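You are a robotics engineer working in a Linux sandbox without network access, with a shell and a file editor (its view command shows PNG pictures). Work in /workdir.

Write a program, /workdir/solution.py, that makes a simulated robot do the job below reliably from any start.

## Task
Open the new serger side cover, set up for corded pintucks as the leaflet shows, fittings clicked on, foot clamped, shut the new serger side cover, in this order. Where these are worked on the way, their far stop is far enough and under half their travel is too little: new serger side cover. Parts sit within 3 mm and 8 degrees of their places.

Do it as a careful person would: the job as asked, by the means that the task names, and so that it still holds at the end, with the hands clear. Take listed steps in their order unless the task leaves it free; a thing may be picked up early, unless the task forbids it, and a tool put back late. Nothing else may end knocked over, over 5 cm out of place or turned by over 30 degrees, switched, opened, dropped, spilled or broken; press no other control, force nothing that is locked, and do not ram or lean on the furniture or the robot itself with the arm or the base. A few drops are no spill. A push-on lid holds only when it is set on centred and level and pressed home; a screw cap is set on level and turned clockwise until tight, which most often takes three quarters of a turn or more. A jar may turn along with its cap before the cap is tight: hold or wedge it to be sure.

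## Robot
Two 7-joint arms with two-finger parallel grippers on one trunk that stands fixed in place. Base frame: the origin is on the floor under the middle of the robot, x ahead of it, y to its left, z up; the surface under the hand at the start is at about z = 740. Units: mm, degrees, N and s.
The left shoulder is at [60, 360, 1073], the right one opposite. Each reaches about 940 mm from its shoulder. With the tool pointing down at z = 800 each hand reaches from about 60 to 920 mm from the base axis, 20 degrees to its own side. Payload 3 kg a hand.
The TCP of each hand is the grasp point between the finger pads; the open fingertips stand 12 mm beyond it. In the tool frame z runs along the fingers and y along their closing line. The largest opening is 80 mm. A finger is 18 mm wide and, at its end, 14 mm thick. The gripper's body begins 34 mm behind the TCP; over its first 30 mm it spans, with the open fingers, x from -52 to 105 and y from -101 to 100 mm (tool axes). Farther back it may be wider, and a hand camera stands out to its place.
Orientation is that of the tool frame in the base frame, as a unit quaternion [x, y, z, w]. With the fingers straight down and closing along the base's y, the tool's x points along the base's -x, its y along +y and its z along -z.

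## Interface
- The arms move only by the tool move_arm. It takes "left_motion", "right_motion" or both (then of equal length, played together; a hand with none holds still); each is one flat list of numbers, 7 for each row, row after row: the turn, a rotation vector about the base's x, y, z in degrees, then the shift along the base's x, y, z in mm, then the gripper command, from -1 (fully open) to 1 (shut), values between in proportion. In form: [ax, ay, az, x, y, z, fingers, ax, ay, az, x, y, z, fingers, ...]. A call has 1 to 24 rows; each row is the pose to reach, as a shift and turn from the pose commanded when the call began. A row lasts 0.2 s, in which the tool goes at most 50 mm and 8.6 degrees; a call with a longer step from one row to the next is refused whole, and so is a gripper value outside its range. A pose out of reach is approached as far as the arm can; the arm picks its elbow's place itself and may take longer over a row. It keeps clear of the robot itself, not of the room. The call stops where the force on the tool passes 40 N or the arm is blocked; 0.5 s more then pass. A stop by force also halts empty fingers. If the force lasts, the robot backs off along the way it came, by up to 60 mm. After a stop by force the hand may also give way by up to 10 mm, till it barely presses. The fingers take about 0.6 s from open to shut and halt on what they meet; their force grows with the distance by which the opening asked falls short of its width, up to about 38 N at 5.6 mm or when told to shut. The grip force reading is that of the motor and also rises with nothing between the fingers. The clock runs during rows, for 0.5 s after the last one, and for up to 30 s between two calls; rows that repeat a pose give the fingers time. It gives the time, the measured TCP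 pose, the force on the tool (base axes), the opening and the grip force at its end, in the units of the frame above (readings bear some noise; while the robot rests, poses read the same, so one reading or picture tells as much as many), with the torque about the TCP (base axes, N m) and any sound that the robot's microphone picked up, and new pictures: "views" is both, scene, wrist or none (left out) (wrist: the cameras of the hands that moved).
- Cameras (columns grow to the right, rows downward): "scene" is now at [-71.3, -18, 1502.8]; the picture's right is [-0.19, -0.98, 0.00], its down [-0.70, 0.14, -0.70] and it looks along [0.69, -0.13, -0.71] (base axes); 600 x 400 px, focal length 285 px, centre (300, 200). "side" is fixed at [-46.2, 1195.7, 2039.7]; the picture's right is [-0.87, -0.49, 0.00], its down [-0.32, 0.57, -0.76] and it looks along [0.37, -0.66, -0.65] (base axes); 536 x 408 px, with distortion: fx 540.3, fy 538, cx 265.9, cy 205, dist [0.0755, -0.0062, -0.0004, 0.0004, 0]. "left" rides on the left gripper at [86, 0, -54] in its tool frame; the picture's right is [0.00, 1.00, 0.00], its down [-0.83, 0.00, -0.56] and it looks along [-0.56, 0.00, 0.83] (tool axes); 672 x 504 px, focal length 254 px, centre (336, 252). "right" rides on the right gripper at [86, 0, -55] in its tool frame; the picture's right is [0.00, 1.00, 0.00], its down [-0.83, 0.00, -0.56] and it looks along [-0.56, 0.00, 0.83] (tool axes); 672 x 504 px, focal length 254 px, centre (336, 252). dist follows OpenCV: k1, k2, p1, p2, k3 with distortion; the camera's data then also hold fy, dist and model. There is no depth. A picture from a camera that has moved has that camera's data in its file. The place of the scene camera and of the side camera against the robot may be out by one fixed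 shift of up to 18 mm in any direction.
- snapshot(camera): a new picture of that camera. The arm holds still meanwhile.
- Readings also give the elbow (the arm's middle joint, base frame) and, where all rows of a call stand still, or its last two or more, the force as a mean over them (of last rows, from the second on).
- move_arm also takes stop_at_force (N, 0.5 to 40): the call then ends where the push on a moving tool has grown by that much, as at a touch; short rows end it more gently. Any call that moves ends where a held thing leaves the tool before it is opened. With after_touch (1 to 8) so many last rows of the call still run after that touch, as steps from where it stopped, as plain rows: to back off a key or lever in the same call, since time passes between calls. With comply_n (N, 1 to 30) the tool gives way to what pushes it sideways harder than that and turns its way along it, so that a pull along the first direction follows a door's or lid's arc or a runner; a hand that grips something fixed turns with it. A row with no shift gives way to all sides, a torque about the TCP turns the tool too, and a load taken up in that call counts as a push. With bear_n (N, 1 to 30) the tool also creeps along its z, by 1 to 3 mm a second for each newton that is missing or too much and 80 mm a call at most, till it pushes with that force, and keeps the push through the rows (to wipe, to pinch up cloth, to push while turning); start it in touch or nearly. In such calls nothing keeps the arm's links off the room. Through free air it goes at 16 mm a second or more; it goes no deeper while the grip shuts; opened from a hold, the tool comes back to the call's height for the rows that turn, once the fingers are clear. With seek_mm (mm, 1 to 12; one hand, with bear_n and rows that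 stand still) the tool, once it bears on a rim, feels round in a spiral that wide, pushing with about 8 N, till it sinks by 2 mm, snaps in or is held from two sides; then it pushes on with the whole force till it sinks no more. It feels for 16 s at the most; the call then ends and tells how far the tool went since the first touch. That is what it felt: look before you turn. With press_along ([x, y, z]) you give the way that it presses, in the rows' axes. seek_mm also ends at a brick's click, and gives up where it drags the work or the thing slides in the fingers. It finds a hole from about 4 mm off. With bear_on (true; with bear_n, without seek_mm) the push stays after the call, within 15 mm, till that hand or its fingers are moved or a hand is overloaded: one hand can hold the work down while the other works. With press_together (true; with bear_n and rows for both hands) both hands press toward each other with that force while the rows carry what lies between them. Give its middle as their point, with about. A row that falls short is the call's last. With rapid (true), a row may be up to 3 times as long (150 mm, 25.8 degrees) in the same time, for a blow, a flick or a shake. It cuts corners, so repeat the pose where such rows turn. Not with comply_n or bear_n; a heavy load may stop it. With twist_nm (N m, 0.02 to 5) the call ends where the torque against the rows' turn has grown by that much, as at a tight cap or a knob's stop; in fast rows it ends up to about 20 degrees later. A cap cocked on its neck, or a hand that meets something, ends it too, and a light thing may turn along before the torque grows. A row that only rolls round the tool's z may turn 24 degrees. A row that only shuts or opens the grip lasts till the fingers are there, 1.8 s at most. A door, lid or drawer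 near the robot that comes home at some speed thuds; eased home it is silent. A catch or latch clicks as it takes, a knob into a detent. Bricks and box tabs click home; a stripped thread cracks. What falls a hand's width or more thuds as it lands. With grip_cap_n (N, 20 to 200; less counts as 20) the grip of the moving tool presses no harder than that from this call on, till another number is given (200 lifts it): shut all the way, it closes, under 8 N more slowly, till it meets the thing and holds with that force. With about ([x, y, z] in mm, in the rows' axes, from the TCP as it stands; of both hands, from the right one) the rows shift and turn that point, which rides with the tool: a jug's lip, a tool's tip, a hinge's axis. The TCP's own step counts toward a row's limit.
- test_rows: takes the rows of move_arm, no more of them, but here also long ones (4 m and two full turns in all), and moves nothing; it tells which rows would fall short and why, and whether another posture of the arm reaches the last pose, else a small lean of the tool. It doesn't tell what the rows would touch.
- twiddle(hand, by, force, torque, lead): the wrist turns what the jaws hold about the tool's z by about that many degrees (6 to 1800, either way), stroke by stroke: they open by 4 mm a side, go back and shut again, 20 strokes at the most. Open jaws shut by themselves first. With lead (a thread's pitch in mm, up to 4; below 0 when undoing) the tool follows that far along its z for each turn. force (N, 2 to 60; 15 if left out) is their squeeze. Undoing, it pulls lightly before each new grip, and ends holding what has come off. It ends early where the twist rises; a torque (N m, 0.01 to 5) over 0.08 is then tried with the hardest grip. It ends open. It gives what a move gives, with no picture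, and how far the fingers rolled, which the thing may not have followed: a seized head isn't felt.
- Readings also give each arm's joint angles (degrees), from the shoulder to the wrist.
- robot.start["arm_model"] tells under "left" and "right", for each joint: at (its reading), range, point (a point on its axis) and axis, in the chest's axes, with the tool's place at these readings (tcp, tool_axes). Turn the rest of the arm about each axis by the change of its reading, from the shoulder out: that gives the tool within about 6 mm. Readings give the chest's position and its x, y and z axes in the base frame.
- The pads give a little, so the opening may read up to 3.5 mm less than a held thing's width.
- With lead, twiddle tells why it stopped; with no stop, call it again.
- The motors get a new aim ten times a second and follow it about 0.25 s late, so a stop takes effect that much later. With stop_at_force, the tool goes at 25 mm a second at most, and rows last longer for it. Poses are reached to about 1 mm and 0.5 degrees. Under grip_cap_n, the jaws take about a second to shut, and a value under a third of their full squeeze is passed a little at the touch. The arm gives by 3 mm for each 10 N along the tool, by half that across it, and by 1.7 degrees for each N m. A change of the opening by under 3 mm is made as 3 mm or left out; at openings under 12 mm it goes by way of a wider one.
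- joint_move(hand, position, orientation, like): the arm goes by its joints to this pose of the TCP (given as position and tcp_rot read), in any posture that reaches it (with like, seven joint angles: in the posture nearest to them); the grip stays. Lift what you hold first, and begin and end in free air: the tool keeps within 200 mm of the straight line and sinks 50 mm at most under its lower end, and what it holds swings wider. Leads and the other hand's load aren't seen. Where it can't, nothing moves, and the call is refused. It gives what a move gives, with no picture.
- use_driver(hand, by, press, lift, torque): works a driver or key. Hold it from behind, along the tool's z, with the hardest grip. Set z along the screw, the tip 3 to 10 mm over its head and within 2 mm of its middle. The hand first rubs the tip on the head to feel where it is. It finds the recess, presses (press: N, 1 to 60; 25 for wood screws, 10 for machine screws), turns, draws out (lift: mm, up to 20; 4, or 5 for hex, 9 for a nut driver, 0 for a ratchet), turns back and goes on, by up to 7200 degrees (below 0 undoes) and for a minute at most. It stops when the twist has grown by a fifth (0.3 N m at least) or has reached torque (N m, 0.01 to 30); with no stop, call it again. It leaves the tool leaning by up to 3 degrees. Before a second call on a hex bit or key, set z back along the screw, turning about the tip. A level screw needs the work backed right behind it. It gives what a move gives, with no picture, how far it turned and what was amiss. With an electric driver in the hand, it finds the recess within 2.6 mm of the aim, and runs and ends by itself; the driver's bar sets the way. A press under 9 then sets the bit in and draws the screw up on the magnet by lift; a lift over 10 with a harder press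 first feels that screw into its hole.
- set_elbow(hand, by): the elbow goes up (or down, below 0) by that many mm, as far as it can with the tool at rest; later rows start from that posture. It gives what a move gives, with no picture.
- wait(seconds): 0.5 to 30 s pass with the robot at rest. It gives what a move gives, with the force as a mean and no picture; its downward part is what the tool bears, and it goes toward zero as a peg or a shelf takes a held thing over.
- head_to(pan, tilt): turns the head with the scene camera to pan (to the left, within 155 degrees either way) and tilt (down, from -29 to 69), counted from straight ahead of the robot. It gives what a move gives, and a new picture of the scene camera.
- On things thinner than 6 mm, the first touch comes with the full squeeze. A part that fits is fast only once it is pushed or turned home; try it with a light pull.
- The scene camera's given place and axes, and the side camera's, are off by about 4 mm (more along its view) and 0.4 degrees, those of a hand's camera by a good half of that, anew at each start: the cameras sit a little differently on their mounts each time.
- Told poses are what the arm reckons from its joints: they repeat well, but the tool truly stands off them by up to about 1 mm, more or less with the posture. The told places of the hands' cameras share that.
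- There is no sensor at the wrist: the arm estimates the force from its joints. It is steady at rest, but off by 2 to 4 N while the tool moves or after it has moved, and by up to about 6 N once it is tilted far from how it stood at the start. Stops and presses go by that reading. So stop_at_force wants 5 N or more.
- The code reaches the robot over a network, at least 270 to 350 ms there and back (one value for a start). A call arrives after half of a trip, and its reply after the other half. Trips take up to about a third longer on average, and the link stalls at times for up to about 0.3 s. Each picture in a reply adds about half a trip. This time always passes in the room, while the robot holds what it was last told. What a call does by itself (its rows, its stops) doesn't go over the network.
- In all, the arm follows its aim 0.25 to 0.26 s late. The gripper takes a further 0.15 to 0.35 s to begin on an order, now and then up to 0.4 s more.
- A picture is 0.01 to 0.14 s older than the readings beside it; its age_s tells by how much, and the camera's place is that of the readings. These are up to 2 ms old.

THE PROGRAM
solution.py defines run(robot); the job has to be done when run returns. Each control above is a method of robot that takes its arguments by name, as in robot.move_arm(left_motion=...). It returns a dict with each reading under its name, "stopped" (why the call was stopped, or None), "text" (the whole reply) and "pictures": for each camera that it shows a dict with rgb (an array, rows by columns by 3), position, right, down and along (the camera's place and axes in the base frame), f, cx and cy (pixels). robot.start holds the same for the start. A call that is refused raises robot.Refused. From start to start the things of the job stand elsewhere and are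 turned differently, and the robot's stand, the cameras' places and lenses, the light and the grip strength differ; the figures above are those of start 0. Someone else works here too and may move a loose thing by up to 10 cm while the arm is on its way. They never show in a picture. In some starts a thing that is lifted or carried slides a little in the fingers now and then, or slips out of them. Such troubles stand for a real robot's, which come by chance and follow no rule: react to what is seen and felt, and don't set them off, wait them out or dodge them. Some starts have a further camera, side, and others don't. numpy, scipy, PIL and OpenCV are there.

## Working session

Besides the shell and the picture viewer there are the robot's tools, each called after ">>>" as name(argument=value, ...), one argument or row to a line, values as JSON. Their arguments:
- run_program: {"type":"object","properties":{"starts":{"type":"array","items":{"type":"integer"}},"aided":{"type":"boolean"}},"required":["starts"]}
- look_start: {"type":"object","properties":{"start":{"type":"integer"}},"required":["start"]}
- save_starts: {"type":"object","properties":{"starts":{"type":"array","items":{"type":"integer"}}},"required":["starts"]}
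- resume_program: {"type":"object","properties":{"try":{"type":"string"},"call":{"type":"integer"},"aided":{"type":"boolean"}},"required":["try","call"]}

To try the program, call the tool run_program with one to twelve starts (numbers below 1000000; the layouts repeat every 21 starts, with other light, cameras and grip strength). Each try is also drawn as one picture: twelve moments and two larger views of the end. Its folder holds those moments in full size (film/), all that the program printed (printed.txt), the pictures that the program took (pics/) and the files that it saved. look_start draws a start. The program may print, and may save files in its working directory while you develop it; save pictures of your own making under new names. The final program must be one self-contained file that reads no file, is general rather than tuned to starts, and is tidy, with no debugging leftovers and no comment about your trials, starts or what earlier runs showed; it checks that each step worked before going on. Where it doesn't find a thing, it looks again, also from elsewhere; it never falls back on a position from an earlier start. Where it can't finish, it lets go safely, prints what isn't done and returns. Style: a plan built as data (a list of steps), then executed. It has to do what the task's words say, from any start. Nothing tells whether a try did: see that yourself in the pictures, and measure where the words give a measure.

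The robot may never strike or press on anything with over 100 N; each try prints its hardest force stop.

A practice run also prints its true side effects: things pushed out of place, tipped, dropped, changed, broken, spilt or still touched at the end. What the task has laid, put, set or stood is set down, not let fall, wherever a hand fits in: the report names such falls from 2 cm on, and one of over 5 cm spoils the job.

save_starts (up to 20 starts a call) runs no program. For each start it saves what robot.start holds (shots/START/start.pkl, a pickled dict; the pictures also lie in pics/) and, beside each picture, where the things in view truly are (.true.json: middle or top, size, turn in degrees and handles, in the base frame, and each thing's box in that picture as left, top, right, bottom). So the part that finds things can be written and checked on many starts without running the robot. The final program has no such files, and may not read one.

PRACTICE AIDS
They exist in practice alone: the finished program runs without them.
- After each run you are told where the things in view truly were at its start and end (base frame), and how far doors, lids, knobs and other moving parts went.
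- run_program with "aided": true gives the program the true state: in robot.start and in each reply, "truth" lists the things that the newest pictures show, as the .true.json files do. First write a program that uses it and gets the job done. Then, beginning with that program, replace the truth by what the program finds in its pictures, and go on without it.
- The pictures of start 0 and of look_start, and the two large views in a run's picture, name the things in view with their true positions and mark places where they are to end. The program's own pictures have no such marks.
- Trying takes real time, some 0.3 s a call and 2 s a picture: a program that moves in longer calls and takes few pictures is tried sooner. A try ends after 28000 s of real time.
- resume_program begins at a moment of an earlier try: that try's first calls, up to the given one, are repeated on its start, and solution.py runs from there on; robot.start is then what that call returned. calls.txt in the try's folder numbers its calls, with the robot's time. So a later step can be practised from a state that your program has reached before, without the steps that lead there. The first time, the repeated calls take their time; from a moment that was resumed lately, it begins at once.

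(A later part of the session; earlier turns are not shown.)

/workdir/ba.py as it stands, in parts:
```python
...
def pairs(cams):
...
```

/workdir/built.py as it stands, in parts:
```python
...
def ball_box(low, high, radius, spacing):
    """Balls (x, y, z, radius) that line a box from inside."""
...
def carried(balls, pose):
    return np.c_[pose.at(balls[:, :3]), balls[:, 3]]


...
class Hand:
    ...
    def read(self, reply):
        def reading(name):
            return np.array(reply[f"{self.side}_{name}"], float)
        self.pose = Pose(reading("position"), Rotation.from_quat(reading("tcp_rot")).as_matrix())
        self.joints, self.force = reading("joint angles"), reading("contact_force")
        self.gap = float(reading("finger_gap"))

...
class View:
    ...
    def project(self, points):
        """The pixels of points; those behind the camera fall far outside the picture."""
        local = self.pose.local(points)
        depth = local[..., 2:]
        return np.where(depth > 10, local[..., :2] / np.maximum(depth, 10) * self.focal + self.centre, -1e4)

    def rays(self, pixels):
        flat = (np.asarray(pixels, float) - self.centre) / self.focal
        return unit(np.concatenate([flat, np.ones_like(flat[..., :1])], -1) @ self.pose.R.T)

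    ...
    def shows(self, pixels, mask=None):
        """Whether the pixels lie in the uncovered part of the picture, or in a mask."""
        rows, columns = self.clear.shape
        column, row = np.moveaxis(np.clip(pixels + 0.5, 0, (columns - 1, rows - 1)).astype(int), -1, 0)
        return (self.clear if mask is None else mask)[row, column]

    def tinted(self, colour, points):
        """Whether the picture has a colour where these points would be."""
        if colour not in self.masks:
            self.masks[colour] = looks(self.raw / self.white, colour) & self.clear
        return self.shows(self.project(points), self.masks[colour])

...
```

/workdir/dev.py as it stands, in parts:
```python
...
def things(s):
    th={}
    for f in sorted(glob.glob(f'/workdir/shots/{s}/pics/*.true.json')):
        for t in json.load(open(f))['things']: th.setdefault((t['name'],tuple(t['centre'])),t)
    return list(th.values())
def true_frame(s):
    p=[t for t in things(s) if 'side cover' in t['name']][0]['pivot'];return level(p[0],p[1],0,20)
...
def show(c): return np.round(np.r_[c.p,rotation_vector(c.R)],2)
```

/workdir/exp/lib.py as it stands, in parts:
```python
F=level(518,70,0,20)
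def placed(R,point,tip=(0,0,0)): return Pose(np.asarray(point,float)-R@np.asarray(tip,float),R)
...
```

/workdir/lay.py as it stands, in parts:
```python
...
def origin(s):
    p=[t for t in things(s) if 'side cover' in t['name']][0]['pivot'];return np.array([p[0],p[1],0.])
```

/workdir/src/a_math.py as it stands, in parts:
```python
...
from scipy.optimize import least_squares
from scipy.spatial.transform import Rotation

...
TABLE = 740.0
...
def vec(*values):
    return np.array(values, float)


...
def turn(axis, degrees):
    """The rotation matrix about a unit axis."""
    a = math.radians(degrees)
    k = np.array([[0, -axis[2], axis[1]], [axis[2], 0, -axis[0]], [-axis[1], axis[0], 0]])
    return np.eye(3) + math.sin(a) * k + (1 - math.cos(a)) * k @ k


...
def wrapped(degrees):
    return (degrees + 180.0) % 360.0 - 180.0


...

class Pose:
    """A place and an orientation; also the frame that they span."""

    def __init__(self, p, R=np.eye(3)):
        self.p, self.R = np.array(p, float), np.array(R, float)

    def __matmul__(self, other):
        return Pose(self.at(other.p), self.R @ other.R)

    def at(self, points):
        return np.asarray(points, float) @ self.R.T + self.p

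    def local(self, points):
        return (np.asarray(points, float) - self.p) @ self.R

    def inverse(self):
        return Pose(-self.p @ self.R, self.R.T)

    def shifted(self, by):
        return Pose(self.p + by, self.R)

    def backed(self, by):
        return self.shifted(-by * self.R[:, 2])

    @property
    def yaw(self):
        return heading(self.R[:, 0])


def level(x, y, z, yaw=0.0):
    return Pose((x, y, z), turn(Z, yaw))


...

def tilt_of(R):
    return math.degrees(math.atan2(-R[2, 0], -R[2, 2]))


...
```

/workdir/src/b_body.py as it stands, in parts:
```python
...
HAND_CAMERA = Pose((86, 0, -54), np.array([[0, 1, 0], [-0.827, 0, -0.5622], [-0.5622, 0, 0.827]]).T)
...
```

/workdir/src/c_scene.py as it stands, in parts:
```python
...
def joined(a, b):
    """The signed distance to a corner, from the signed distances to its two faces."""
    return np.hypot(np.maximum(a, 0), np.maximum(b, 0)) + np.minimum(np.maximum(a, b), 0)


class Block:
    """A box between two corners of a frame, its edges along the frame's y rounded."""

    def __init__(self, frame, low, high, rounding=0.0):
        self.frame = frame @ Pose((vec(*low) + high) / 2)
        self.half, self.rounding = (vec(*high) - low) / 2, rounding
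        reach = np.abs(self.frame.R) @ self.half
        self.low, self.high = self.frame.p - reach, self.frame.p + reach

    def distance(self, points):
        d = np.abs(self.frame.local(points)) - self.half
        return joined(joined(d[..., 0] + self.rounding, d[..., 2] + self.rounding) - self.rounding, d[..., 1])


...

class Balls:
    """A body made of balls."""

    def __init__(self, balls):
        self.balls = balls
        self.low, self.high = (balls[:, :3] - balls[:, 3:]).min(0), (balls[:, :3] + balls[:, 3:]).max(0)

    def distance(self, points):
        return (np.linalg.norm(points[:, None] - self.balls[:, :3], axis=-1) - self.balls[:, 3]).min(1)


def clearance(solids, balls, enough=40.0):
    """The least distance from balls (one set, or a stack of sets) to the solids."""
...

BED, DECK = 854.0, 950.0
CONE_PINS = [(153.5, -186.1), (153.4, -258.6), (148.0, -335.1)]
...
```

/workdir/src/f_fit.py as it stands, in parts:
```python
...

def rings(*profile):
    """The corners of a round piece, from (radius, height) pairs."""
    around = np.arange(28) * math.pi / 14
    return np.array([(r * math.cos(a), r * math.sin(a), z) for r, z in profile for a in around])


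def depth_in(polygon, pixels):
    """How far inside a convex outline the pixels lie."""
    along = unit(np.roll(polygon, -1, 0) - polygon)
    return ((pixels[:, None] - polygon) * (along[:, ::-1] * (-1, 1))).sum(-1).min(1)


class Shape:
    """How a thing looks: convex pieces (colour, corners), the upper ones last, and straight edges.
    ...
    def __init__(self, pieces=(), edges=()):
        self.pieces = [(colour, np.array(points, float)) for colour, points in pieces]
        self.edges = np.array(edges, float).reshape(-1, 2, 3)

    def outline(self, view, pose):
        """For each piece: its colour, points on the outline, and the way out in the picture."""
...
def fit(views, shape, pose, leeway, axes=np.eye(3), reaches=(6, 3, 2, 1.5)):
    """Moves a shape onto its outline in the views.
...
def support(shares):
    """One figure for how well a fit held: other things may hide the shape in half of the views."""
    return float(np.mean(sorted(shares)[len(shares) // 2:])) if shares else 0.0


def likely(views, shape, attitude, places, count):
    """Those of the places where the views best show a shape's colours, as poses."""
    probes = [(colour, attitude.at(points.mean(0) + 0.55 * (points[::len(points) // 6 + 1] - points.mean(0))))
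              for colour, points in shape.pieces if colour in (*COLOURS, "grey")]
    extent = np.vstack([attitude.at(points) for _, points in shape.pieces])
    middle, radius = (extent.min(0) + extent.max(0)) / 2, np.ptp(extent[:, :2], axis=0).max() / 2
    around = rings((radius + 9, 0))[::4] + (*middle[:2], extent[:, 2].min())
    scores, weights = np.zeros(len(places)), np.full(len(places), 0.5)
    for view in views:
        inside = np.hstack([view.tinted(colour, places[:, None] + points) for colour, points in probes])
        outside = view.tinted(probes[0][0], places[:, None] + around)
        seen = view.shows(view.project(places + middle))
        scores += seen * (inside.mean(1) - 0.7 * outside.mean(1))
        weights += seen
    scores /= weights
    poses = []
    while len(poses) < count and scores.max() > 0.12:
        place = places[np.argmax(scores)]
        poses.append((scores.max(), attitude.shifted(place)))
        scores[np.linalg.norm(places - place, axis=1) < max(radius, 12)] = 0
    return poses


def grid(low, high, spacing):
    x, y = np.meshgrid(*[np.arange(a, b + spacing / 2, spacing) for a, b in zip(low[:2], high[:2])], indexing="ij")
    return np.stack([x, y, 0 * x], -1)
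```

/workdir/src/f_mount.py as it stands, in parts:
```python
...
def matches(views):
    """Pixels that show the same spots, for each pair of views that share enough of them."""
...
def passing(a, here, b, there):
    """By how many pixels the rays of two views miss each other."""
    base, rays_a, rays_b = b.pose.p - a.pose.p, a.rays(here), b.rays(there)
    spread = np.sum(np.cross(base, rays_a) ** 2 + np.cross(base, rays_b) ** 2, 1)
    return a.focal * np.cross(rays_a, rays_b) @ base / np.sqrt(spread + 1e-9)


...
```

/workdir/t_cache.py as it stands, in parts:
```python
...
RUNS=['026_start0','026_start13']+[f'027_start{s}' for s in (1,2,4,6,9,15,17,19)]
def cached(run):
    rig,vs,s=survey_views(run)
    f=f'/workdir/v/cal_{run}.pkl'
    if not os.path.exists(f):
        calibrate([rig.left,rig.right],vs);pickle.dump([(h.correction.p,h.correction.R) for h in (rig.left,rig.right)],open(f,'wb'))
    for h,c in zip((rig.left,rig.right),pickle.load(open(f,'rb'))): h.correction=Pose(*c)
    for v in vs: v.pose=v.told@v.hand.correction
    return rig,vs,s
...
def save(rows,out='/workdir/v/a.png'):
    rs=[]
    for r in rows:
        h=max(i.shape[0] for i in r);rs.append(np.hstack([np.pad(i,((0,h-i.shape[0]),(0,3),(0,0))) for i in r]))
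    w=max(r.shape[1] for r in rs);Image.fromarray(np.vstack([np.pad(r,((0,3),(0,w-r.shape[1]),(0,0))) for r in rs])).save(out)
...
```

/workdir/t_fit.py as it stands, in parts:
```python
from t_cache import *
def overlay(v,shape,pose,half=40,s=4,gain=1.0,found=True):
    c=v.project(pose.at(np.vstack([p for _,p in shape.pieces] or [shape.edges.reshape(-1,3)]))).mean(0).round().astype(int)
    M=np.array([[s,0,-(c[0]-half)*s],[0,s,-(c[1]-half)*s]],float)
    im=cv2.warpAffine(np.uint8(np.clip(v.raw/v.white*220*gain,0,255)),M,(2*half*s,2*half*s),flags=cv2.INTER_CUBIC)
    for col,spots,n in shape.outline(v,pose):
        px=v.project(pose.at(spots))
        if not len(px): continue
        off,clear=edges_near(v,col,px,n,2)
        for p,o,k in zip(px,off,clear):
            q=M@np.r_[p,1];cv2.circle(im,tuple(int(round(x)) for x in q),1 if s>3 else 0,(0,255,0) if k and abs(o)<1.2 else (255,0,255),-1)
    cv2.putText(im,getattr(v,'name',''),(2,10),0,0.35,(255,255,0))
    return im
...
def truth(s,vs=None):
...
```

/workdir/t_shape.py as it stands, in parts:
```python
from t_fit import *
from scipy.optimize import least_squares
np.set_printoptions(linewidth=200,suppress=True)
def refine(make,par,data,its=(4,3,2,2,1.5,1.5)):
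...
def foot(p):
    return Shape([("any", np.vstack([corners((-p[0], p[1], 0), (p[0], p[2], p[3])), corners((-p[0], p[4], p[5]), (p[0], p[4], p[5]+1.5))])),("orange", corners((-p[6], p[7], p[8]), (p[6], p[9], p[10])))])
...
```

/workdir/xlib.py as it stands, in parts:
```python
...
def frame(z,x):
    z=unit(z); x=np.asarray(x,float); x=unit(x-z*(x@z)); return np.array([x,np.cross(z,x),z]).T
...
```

View /workdir/v/a.png

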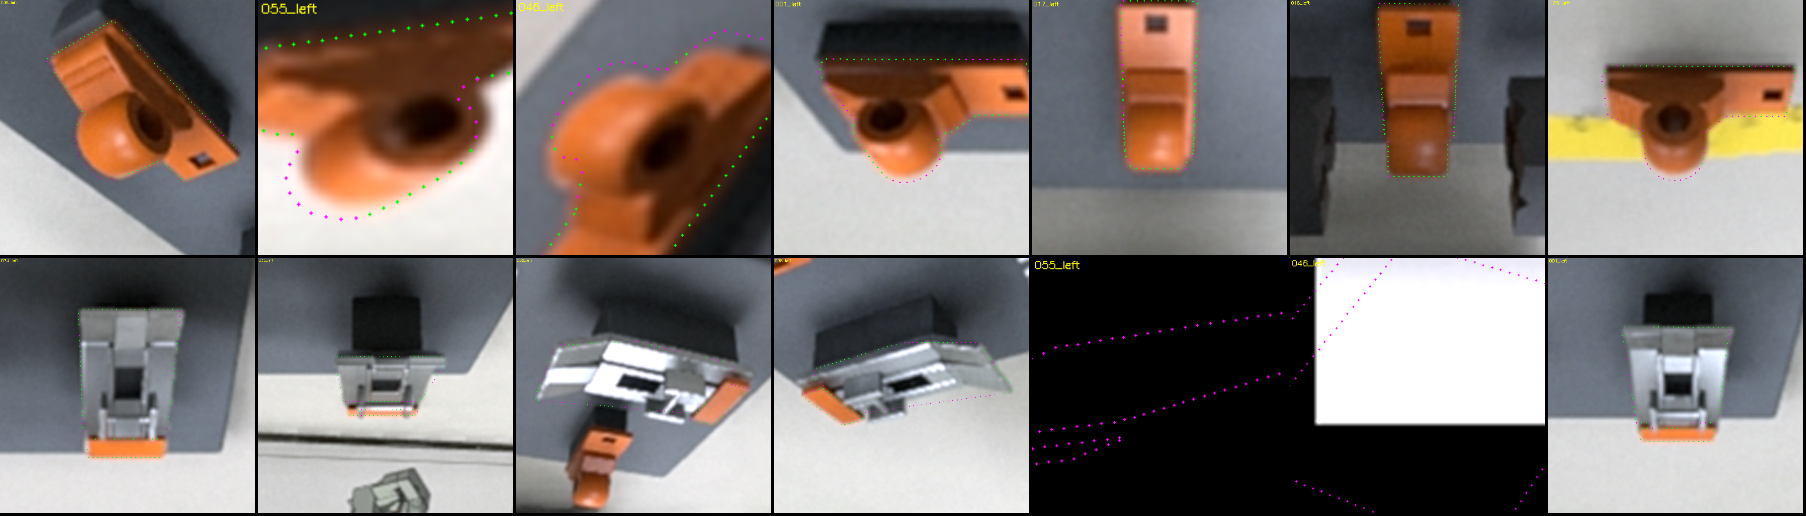

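```bash
cd /workdir
python - <<'E'
s=open('/workdir/src/c_scene.py').read()
i=s.index('class Block:');j=s.index('class Balls:')
s=s[:i]+'''class Solid:
    """Something that fills part of the box of the given half sizes round its frame's origin."""

    def __init__(self, frame, half):
        self.frame, self.half = frame, vec(*half)
        reach = np.abs(frame.R) @ self.half
        self.low, self.high = frame.p - reach, frame.p + reach

    def moved(self, pose):
        other = copy.copy(self)
        Solid.__init__(other, pose @ self.frame, self.half)
        return other

    def corners(self):
        return self.frame.at(corners(-self.half, self.half))


class Block(Solid):
    """A box between two corners, its edges along y rounded."""

    def __init__(self, low, high, rounding=0.0):
        super().__init__(Pose((vec(*low) + high) / 2), (vec(*high) - low) / 2)
        self.rounding = rounding

    def distance(self, points):
        d = np.abs(self.frame.local(points)) - self.half
        return joined(joined(d[..., 0] + self.rounding, d[..., 2] + self.rounding) - self.rounding, d[..., 1])

    def balls(self):
        return carried(ball_box(-self.half, self.half, min(*self.half, 4), 10), self.frame)


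class Post(Solid):
    """A cylinder or cone on its foot."""

    def __init__(self, foot, height, radius, top_radius=None):
        self.radii = radius, top_radius or radius
        super().__init__(Pose(vec(*foot) + height / 2 * Z), (max(self.radii), max(self.radii), height / 2))

    def radius(self, z):
        return np.interp(z, (-self.half[2], self.half[2]), self.radii)

    def distance(self, points):
        x, y, z = np.moveaxis(self.frame.local(points), -1, 0)
        return joined(np.hypot(x, y) - self.radius(z), np.abs(z) - self.half[2])

    def balls(self):
        size = min(*self.half, 3)
        heights = np.linspace(size - self.half[2], self.half[2] - size, math.ceil((self.half[2] - size) / 6) + 1)
        points = rings(*[(self.radius(z) - size, z) for z in heights], count=1 if self.half[0] <= size else 14)
        return np.c_[self.frame.at(points), np.full(len(points), size)]


class Relief:
    """Things of no known shape, given as heights over a grid on the table."""

    def __init__(self, cells, heights):
        self.spacing = cells[1, 0, 0] - cells[0, 0, 0]
        self.low, self.high = cells[0, 0] + TABLE * Z, cells[-1, -1] + max(heights.max(), TABLE) * Z
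        levels = np.arange(TABLE, self.high[2] + 80, self.spacing)
        self.field = ndimage.distance_transform_edt(levels > heights[..., None], self.spacing) - self.spacing / 2

    def distance(self, points):
        return ndimage.map_coordinates(self.field, (points - self.low).T / self.spacing, order=1, mode="nearest")


'''+s[j:]
i=s.index('BED, DECK')
s=s[:i].rstrip()+'\n'
open('/workdir/src/c_scene.py','w').write(s)
s=open('/workdir/src/a_math.py').read()
s=s.replace('from scipy.optimize','from scipy import ndimage\nfrom scipy.optimize')
s=s.replace('''class Pose:''','''def rings(*profile, count=28):
    """The corners of a round piece, from (radius, height) pairs."""
    around = np.arange(count) * 2 * math.pi / count
    return np.array([(r * math.cos(a), r * math.sin(a), z) for r, z in profile for a in around])


def grid(low, high, spacing):
    x, y = np.meshgrid(*[np.arange(a, b + spacing / 2, spacing) for a, b in zip(low[:2], high[:2])], indexing="ij")
    return np.stack([x, y, 0 * x], -1)


class Pose:''')
s=s.replace('''def tilt_of(R):''','''def placed(R, point, tip):
    """The tool pose that brings a spot of the tool to a point."""
    return Pose(point - R @ vec(*tip), R)


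def tilt_of(R):''')
open('/workdir/src/a_math.py','w').write(s)
s=open('/workdir/src/f_fit.py').read()
i=s.index('def rings(');j=s.index('def depth_in')
s=s[:i]+s[j:]
i=s.index('def likely(')
s=s[:i]+'''def likely(views, shape, attitude, places, count):
    """The places, of those given, over which the views best show the middle of a shape's coloured piece."""
    colour, points = shape.coloured
    points = attitude.at(points)
    middle = points.mean(0)
    places = places[sum(view.tinted(colour, places + middle[2] * Z) for view in views) >= min(2, len(views))]
    radius = np.ptp(points[:, :2], axis=0).max() / 2
    inner = middle[2] * Z + 0.5 * (points[::len(points) // 6 + 1] - middle)
    outer = rings((radius + 9, points[:, 2].min()), count=8)
    scores, weights = np.zeros(len(places)), np.full(len(places), 0.5)
    for view in views:
        seen = view.shows(view.project(places + middle[2] * Z))
        inside, outside = (view.tinted(colour, places[:, None] + probes).mean(1) for probes in (inner, outer))
        scores, weights = scores + seen * (inside - 0.7 * outside), weights + seen
    scores, best = scores / weights, []
    while len(best) < count and scores.max(initial=0) > 0.08:
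        best.append(places[np.argmax(scores)])
        scores[np.linalg.norm(places - best[-1], axis=1) < max(radius, 15)] = 0
    return best


def search(views, shape, attitudes, places, leeway, count=6):
    """The best fits of a shape, in any of its attitudes, over the places: (support, pose), the best first."""
    found = []
    for place in likely(views, shape, attitudes[0], places, count):
        near = sorted((view for view in views if view.shows(view.project(place + attitudes[0].p))),
                      key=lambda view: np.linalg.norm(view.pose.p - place))[:6]
        poses = [pose.shifted(place - pose.at(shape.coloured[1].mean(0)) * (1, 1, 0)) for pose in attitudes]
        fits = [fit(near, shape, pose, leeway, reaches=(8, 5, 3, 2, 1.5)) for pose in poses]
        score, pose = max(((support(shares), pose) for pose, shares in fits), key=lambda pair: pair[0])
        if all(np.linalg.norm(pose.p - other.p) > 12 for _, other in found):
            found.append((score, pose))
    return sorted(found, key=lambda pair: -pair[0])
'''
s=s.replace('''        self.edges = np.array(edges, float).reshape(-1, 2, 3)
''','''        self.edges = np.array(edges, float).reshape(-1, 2, 3)
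        self.coloured = next((piece for piece in self.pieces if piece[0] not in (None, "any")), None)
''')
open('/workdir/src/f_fit.py','w').write(s)
E
cat > src/g_parts.py <<'E'


# ---------------------------------------------------------------- the serger and its parts

BED, DECK, PIN_TOP, MAST_TOP = 855.0, 949.0, 1010.0, 1144.0
PINS = [(153.0, -186.7), (153.0, -258.8), (147.7, -335.0), (54.7, -339.8)]
MAST = (98.0, -278.8)
HINGE, COVER_TRAVEL = vec(0, 0, 758), 55.0
LEVER_PIVOT, LEVER_TRAVEL = vec(0.3, 36, 912), 50.0
SERGER_BODY = {
    "bed": Block((-130, -184, TABLE), (126, -58, BED)),
    "pillar": Block((-38, -308, TABLE), (173, -183, DECK)),
    "door handle": Block((-46, -300, 866), (-36, -284, 902)),
    "head": Block((-34, -308, 920), (75, 31, 1016), 38),
    "thread guides": Block((70, -308, 940), (83, -120, 998)),
    "face": Block((-34, -58, 903), (74, 31, 975), 6),
    "take-up": Block((-42, -56, 908), (-30, -24, 1005), 3),
    "needle housing": Block((-39, -80, 922), (-15, -59, 950)),
    "needle": Block((-38, -80, 880), (25, -60, 925)),
    "slider": Block((-42, -126, 950), (-30, -102, 968)),
    "selector": Block((-44, -262, 955), (-30, -240, 975)),
    "dial": Block((-30, -329, 940), (14, -305, 984)),
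    "feed lever": Block((-33, -331, 802), (1, -305, 815)),
    "handwheel": Block((50, -332, 786), (118, -305, 854)),
    "deck": Block((21, -364, 893), (191, -149, DECK)),
    "lever": Block((-30, 28, 886), (8, 44, 921)),
    "mast": Post((*MAST, DECK), MAST_TOP - DECK, 6.5),
    **{f"pin {k}": Post((*pin, DECK), PIN_TOP - DECK, 6.5, 3) for k, pin in enumerate(PINS)}}
COVER_BODY = {
    "cover wall": Block((-125, -8, -6), (126, 2, 96)),
    "cover top": Block((-129, -58, 88), (126, 2, 96)),
    "cover front": Block((-122, -58, 0), (-80, 0, 96)),
    "cover back": Block((116, -58, 0), (126, 0, 96)),
    "cover handle": Block((-51, 0, 79), (-9, 9, 87))}
BED_EDGES = [[(*a, BED), (*b, BED)] for a, b in [
    ((-129.9, -62), (-129.9, -170)), ((-115, -183.8), (-40, -183.8)), ((-35.1, -92), (-35.1, -178)),
    ((-80, -87), (-40, -87)), ((-82.7, -60), (-82.7, -85))]]
COVER_EDGES = [[(-129.9, -15, 97), (-129.9, -52, 97)], [(-115, 1.3, 97), (-45, 1.3, 97)]]
DECK_EDGES = [[(*a, DECK), (*b, DECK)] for a, b in [
    ((190.8, -165), (190.8, -345)), ((40, -364.3), (175, -364.3)), ((100, -148.7), (175, -148.7))]]
LABEL = ("red", corners((-31.2, -92, 948.5), (-31.2, -61, 972)))
UPRIGHTS = [("any", rings((6.3, DECK), (3, PIN_TOP)) + (*pin, 0)) for pin in PINS] + [
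    ("any", rings((5, DECK), (5, 1108)) + (*MAST, 0)), ("any", rings((6.5, 1108), (6.5, MAST_TOP)) + (*MAST, 0))]
SERGER = Shape([LABEL, *UPRIGHTS], BED_EDGES + DECK_EDGES + list(np.add(COVER_EDGES, HINGE)))


class Kind:
    """A sort of part: how it looks, the room that it takes, and what it is found standing on.

    Its origin is in the middle of its underside. A round one looks the same from all sides.
    """

    def __init__(self, pieces, body, rests=(TABLE,), is_round=True):
        self.shape, self.body, self.rests, self.is_round = Shape(pieces), body, rests, is_round
        self.balls = np.vstack([solid.balls() for solid in body])
        self.leeway = (10, 10, 0, 0, 0, 0 if is_round else 15)

    def attitudes(self, height):
        return [level(0, 0, height, yaw) for yaw in range(0, 1 if self.is_round else 360, 30)]


def cone_kind(colour):
    return Kind([(colour, rings((27.5, 10), (16, 100))), (None, rings((12, 100), (12, 112))),
                 ("black", rings((5.5, 112)))],
                [Post((0, 0, 0), 100, 28.5, 16.5), Post((0, 0, 100), 12, 12)])


HOLDER = Kind([("grey", rings((17, 3), (12.5, 44))), ("grey", rings((25, 0), (25, 3))), ("black", rings((7, 44)))],
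              [Post((0, 0, 0), 3, 25), Post((0, 0, 3), 41, 17, 12.5)])
REEL = Kind([("purple", rings((19, 3), (19, 33))), ("any", rings((21, 33), (21, 36))), ("black", rings((7, 36)))],
            [Post((0, 0, 0), 36, 21)])
CAP = Kind([("red", rings((17, 0), (17, 3))), ("red", rings((10, 3), (10, 12)))],
           [Post((0, 0, 0), 3, 17), Post((0, 0, 3), 9, 10)])
FOOT = Kind([("any", np.vstack([corners((-9.3, -8, 0), (9.3, 16, 2.4)), corners((-9.3, -20.8, 5), (9.3, -20.8, 6.6))])),
             ("orange", corners((-8.5, 14.2, 4.9), (8.5, 20.1, 4.9)))],
            [Block((-9.3, -21, 0), (9.3, 21, 8))], (760.0, TABLE, BED), False)
GUIDE = Kind([("orange", np.vstack([corners((-5, -5.7, 2), (15, 5.7, 2)), corners((-1, -5.7, 5.4), (8.5, 5.7, 5.4))])),
              ("orange", corners((-15, -6, 0), (15, 6, 2))),
              ("orange", rings((4.9, -4.3), (4.9, 4.3))[:, (0, 2, 1)] + (4, 0, 10.3))],
             [Block((-15, -6, 0), (15, 6, 3)), Block((-1, -5, 3), (9, 5, 15))], (756.0, TABLE, BED), False)
STAND = Kind([("wood", corners((-40, -40, 10), (49, 40, 10))), (None, rings((12, 10), (12, 65)))],
             [Block((-40, -40, 0), (49, 40, 10)), Post((0, 0, 10), 55, 12)], is_round=False)
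BAR = Kind([("any", rings((3, 56), (3, 169))), ("any", corners((-90, -7, 169), (170, 7, 178)))],
           [Post((0, 0, 0), 169, 3), Block((-90, -8, 168), (170, 21, 179))], is_round=False)


class Part:
    def __init__(self, name, kind):
        self.name, self.kind, self.pose, self.loose = name, kind, None, True

    def solids(self):
        return [solid.moved(self.pose) for solid in self.kind.body]
E
cat > src/h_bench.py <<'E'


# ---------------------------------------------------------------- what stands where

REACH = (vec(150, -1100), vec(1150, 900))
SURE = 0.55


def crossings(found):
    """The points in the room that matched pixels show."""
    points = [np.empty((0, 3))]
    for a, here, b, there in found:
        rays_a, rays_b = a.rays(here), b.rays(there)
        across = np.cross(rays_a, rays_b)
        good = (np.abs(passing(a, here, b, there)) < 0.6) & (np.linalg.norm(across, axis=1) > 0.15)
        depths = np.sum(np.cross(b.pose.p - a.pose.p, rays_b) * across, 1) / (np.sum(across ** 2, 1) + 1e-9)
        points.append((a.pose.p + rays_a * depths[:, None])[good & (depths > 0)])
    return np.vstack(points)


class Bench:
    """The serger, its parts and all else on the table, as last seen."""

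    def __init__(self):
        kinds = {"foot": FOOT, "guide": GUIDE, "reel": REEL, "cap": CAP, "stand": STAND, "bar": BAR,
                 **{f"holder {k}": HOLDER for k in (1, 2, 3)},
                 **{f"{colour} cone": cone_kind(colour) for colour in ("orange", "yellow", "blue")}}
        self.parts = {name: Part(name, kind) for name, kind in kinds.items()}
        self.serger, self.cover, self.clutter, self.table = None, 0.0, [], None

    def cover_frame(self, angle):
        return self.serger @ Pose(HINGE, turn(X, -angle))

    def solids(self, *without):
        """All that the arms must keep clear of, but for the named things."""
        solids = [solid.moved(self.serger) for name, solid in SERGER_BODY.items() if name not in without]
        solids += [solid.moved(self.cover_frame(self.cover)) for name, solid in COVER_BODY.items()
                   if name not in without]
        for name, part in self.parts.items():
            if part.pose and name not in without:
                solids += part.solids()
        if "table" not in without:
            solids += [Block((*REACH[0], TABLE - 40), (*REACH[1], TABLE)), *self.clutter]
        return solids

    def find_serger(self, views):
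        """From its red label, with its front turned any way toward the robot."""
        label, rough = Shape([LABEL]), Shape([LABEL], SERGER.edges)
        for place in likely(views, label, level(0, 0, 0), grid(*REACH, 5).reshape(-1, 3), 5):
            starts = [placed(turn(Z, yaw), place, LABEL[1].mean(0) * (1, 1, 0)) for yaw in range(-72, 73, 8)]
            fits = [fit(views, rough, pose, (10, 10, 0, 0, 0, 5), reaches=(10, 6, 3)) for pose in starts]
            pose, shares = fit(views, SERGER, max(fits, key=lambda pair: support(pair[1]))[0], (5, 5, 0, 0, 0, 2))
            if support(shares) > SURE:
                self.serger = pose
                return

    def find(self, part, views, places, rests):
        """Looks for a part over the places, where no other one is known to be. True if it is there."""
        others = [other.pose.p for other in self.parts.values() if other.pose and other is not part]
        for height in rests:
            found = [(score - np.linalg.norm((pose.p - self.serger.p)[:2]) / 2500, pose) for score, pose in search(
                views, part.kind.shape, part.kind.attitudes(height), places, part.kind.leeway, 8)
                if score > SURE and all(np.linalg.norm(pose.p - other) > 20 for other in others)]
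            if found:
                part.pose = max(found, key=lambda pair: pair[0])[1]
                return True
        return False

    def find_bar(self, views):
        """The bar stands in its stand, its long arm along one of the stand's edges."""
        stand, bar = self.parts["stand"], self.parts["bar"]
        middle = STAND.shape.coloured[1].mean(0) * (1, 1, 0)
        fits = []
        for yaw in (0, 90, 180, 270):
            turned = placed(stand.pose.R @ turn(Z, yaw), stand.pose.at(middle), middle)
            pose, shares = fit(views, BAR.shape, turned.shifted(10 * Z), (5, 5, 0, 1, 1, 5))
            fits.append((support(shares), pose, turned))
        score, pose, turned = max(fits, key=lambda entry: entry[0])
        if score > SURE:
            bar.pose, stand.pose = pose, turned

    def find_all(self, views):
        """Looks for whatever hasn't been found yet. Returns the names of what is still missing."""
        if self.serger is None:
            self.find_serger(views)
        if self.serger is None:
            return ["serger"]
        for part in self.parts.values():
            if part.pose is None and part.kind is not BAR:
                self.find(part, views, grid(*REACH, 6 if part.kind.is_round else 4).reshape(-1, 3), part.kind.rests)
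        if self.parts["stand"].pose and self.parts["bar"].pose is None:
            self.find_bar(views)
        return [name for name, part in self.parts.items() if part.pose is None]

    def map_clutter(self, views, found):
        """Maps what else stands on the table: by where no bare top is seen, and by matched pixels."""
        cells, known = grid(*REACH, 10), self.solids("table")
        levels = TABLE + np.arange(0, 230, 12.0)
        points = cells[:, :, None] + levels[:, None] * Z
        bare, filled = np.zeros((2, *points.shape[:-1]))
        for view in views:
            free = np.uint8(view.clear)
            for solid in known:
                pixels = view.project(solid.corners())
                if pixels.min() > -5e3:
                    cv2.fillConvexPoly(free, cv2.convexHull(np.int32(pixels)), 0)
            rgb = view.raw / view.white
            plain = (rgb.min(-1) > 0.45) & (np.ptp(rgb, axis=-1) < 0.2 * rgb.max(-1))
            pixels = view.project(points)
            bare += view.shows(pixels, plain & (free > 0))
            filled += view.shows(pixels, ~plain & (free > 0))
        top = ndimage.binary_opening((bare[..., 0] >= 2) & (bare[..., 0] > 2 * filled[..., 0]), iterations=2)
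        self.table = np.zeros(top.shape, np.uint8)
        cv2.fillConvexPoly(self.table, cv2.convexHull(cv2.findNonZero(np.uint8(top))), 1)
        stacked = np.cumprod((filled >= 2) & (filled > 2.5 * bare), -1).sum(-1) * ndimage.binary_erosion(self.table)
        heights = ndimage.grey_dilation(np.where(stacked > 1, TABLE + 12.0 * stacked, 0), 3)
        spots = crossings(found)
        spots = spots[(spots[:, 2] > TABLE + 25) & (spots[:, 2] < MAST_TOP) &
                      ((spots[:, :2] > REACH[0]) & (spots[:, :2] < REACH[1])).all(1)]
        spots = spots[clearance(known, np.c_[spots, 0 * spots[:, 0]][:, None]) > 20]
        spots = spots[cKDTree(spots).query_ball_point(spots, 30, return_length=True) >= 6]
        printed = np.zeros_like(heights)
        np.maximum.at(printed, tuple(np.int32((spots[:, :2] - REACH[0]) / 10 + 0.5).T), spots[:, 2] + 25)
        disc = np.linalg.norm(grid((-3, -3), (3, 3), 1), axis=-1) < 3.3
        self.heights = np.maximum(heights, ndimage.grey_dilation(printed, footprint=disc))
        self.clutter = [Relief(cells, self.heights)]
E
sed -i 's/^from scipy.spatial.transform/from scipy.spatial import cKDTree\nfrom scipy.spatial.transform/' src/a_math.py
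python - <<'E'
s=open('/workdir/t_fit.py').read()
s=s.replace("def overlay(","SHAPES={'holder':HOLDER.shape,'reel':REEL.shape,'cap':CAP.shape,'foot':FOOT.shape,'guide':GUIDE.shape,'stand':STAND.shape,**{c:cone_kind(c).shape for c in ('orange','yellow','blue')}}\ndef overlay(",1)
open('/workdir/t_fit.py','w').write(s)
E
cat > t_bench.py <<'E'
from t_fit import *
import time,built
ims=[]
for run in (RUNS if len(sys.argv)<2 else [r for r in RUNS if r.split('start')[1] in sys.argv[1:]]):
    rig,vs,s=cached(run);T=truth(s,vs);F=true_frame(s);t0=time.time()
    b=Bench();miss=b.find_all(vs);t1=time.time()
    line=[]
    for n,p in b.parts.items():
        if p.pose is None: continue
        k='stand' if n=='bar' else n.split()[0];t=min((q for kk,q in T if kk==k),key=lambda q:np.linalg.norm(q.p-p.pose.p))
        sc=support(fit(vs,p.kind.shape,p.pose,(0,)*6,reaches=(1.5,))[1])
        line.append(f"{n[:3]} {np.linalg.norm((t.p-p.pose.p)[:2]):.1f}"+('' if p.kind.is_round else f"/{wrapped(t.yaw-p.pose.yaw):.0f}")+f" {sc*100:.0f}")
    b.map_clutter(vs,matches(vs))
    print(s,miss,np.round(F.local(b.serger.p)[:2],1),round(b.serger.yaw,2),', '.join(line),f'{t1-t0:.0f}s {time.time()-t1:.0f}s',flush=True)
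    pickle.dump(b,open(f'v/bench_{s}.pkl','wb'))
    H=b.heights;im=cv2.applyColorMap(np.uint8(np.clip((H-740)*0.85,0,255)),cv2.COLORMAP_JET)[...,::-1].copy();im[H==0]=(0,0,0);im[(H==0)&(b.table>0)]=(90,90,90)
    im=cv2.resize(im,None,fx=3,fy=3,interpolation=cv2.INTER_NEAREST)
    for so in b.solids('table'):
        c=(so.corners()[:,:2]-REACH[0])*0.3+1;cv2.polylines(im,[cv2.convexHull(np.int32(c[:,::-1]))],True,(255,255,255))
    ims.append(np.ascontiguousarray(im[::-1,::-1]));cv2.putText(ims[-1],str(s),(5,290),0,0.6,(255,255,255))
save([ims[i:i+3] for i in range(0,len(ims),3)])
E
python t_bench.py
```

```text
0 ['holder 2', 'holder 3'] [ 0.2 -0.2] 19.95 foo 1310.7/70 55, gui 0.3/-1 91, ree 0.6 83, cap 1.4 67, sta 1.4/0 55, bar 4.0/1 69, hol 0.6 93, ora 1.4 63, yel 1.3 72, blu 1.8 67 13s 3s
13 ['holder 3'] [-0.   0.6] 20.04 foo 1463.4/167 61, gui 0.5/0 83, ree 0.6 75, cap 0.7 78, sta 1.3/-0 54, bar 2.4/-0 88, hol 0.6 88, hol 0.8 88, ora 0.8 74, yel 0.4 71, blu 1.6 68 12s 2s
1 ['holder 1', 'holder 2', 'holder 3'] [-0.8  0.7] 20.07 foo 1438.8/-110 70, gui 1.1/0 93, ree 1.2 74, cap 0.5 60, sta 1.5/0 65, bar 2.5/0 73, ora 0.5 54, yel 0.4 57, blu 0.9 53 14s 3s
2 ['holder 1', 'holder 2', 'holder 3'] [0.1 0.5] 20.04 foo 1300.3/144 53, gui 0.9/2 79, ree 1.0 79, cap 0.5 68, sta 11.3/0 58, bar 9.3/0 70, ora 0.6 75, yel 0.7 74, blu 1.7 61 10s 2s
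4 ['reel', 'holder 1', 'holder 2', 'holder 3'] [ 0.3 -1.2] 19.9 foo 994.1/-110 54, gui 1.0/-1 82, cap 2.5 68, sta 11.6/-1 52, bar 8.0/-0 68, ora 2.6 72, yel 1.6 71, blu 1.1 62 13s 3s
6 ['reel', 'holder 1', 'holder 2', 'holder 3'] [-1.   0.3] 20.01 foo 726.8/-0 61, gui 1.5/1 88, cap 1.5 75, sta 1.0/1 52, bar 2.0/1 76, ora 1.6 63, yel 0.8 71, blu 0.5 60 18s 2s
9 ['reel', 'holder 1', 'holder 2', 'holder 3', 'blue cone'] [-0.4 -0.1] 19.97 foo 1399.8/-178 63, gui 1.4/0 83, cap 0.6 71, sta 1.7/-0 54, bar 0.7/-0 74, ora 1.4 59, yel 0.4 62 11s 3s
15 ['stand', 'bar', 'holder 1', 'holder 2', 'holder 3'] [0.1 0.9] 19.97 foo 1374.8/178 54, gui 1.1/-3 85, ree 0.7 81, cap 1.1 72, ora 0.2 65, yel 0.9 70, blu 1.3 56 11s 2s
17 ['foot'] [ 0.3 -0.2] 19.91 gui 1.6/-1 88, ree 1.1 76, cap 1.7 69, sta 2.0/-0 57, bar 1.0/0 78, hol 1.3 83, hol 1.0 78, hol 1.0 80, ora 0.9 69, yel 1.1 70, blu 1.4 49 16s 2s
19 ['reel', 'holder 1', 'holder 2', 'holder 3'] [ 0.3 -0.4] 20.03 foo 984.6/-95 51, gui 1.0/-1 82, cap 0.7 69, sta 0.7/0 51, bar 0.9/0 77, ora 0.9 77, yel 1.8 75, blu 1.5 60 12s 2s
```

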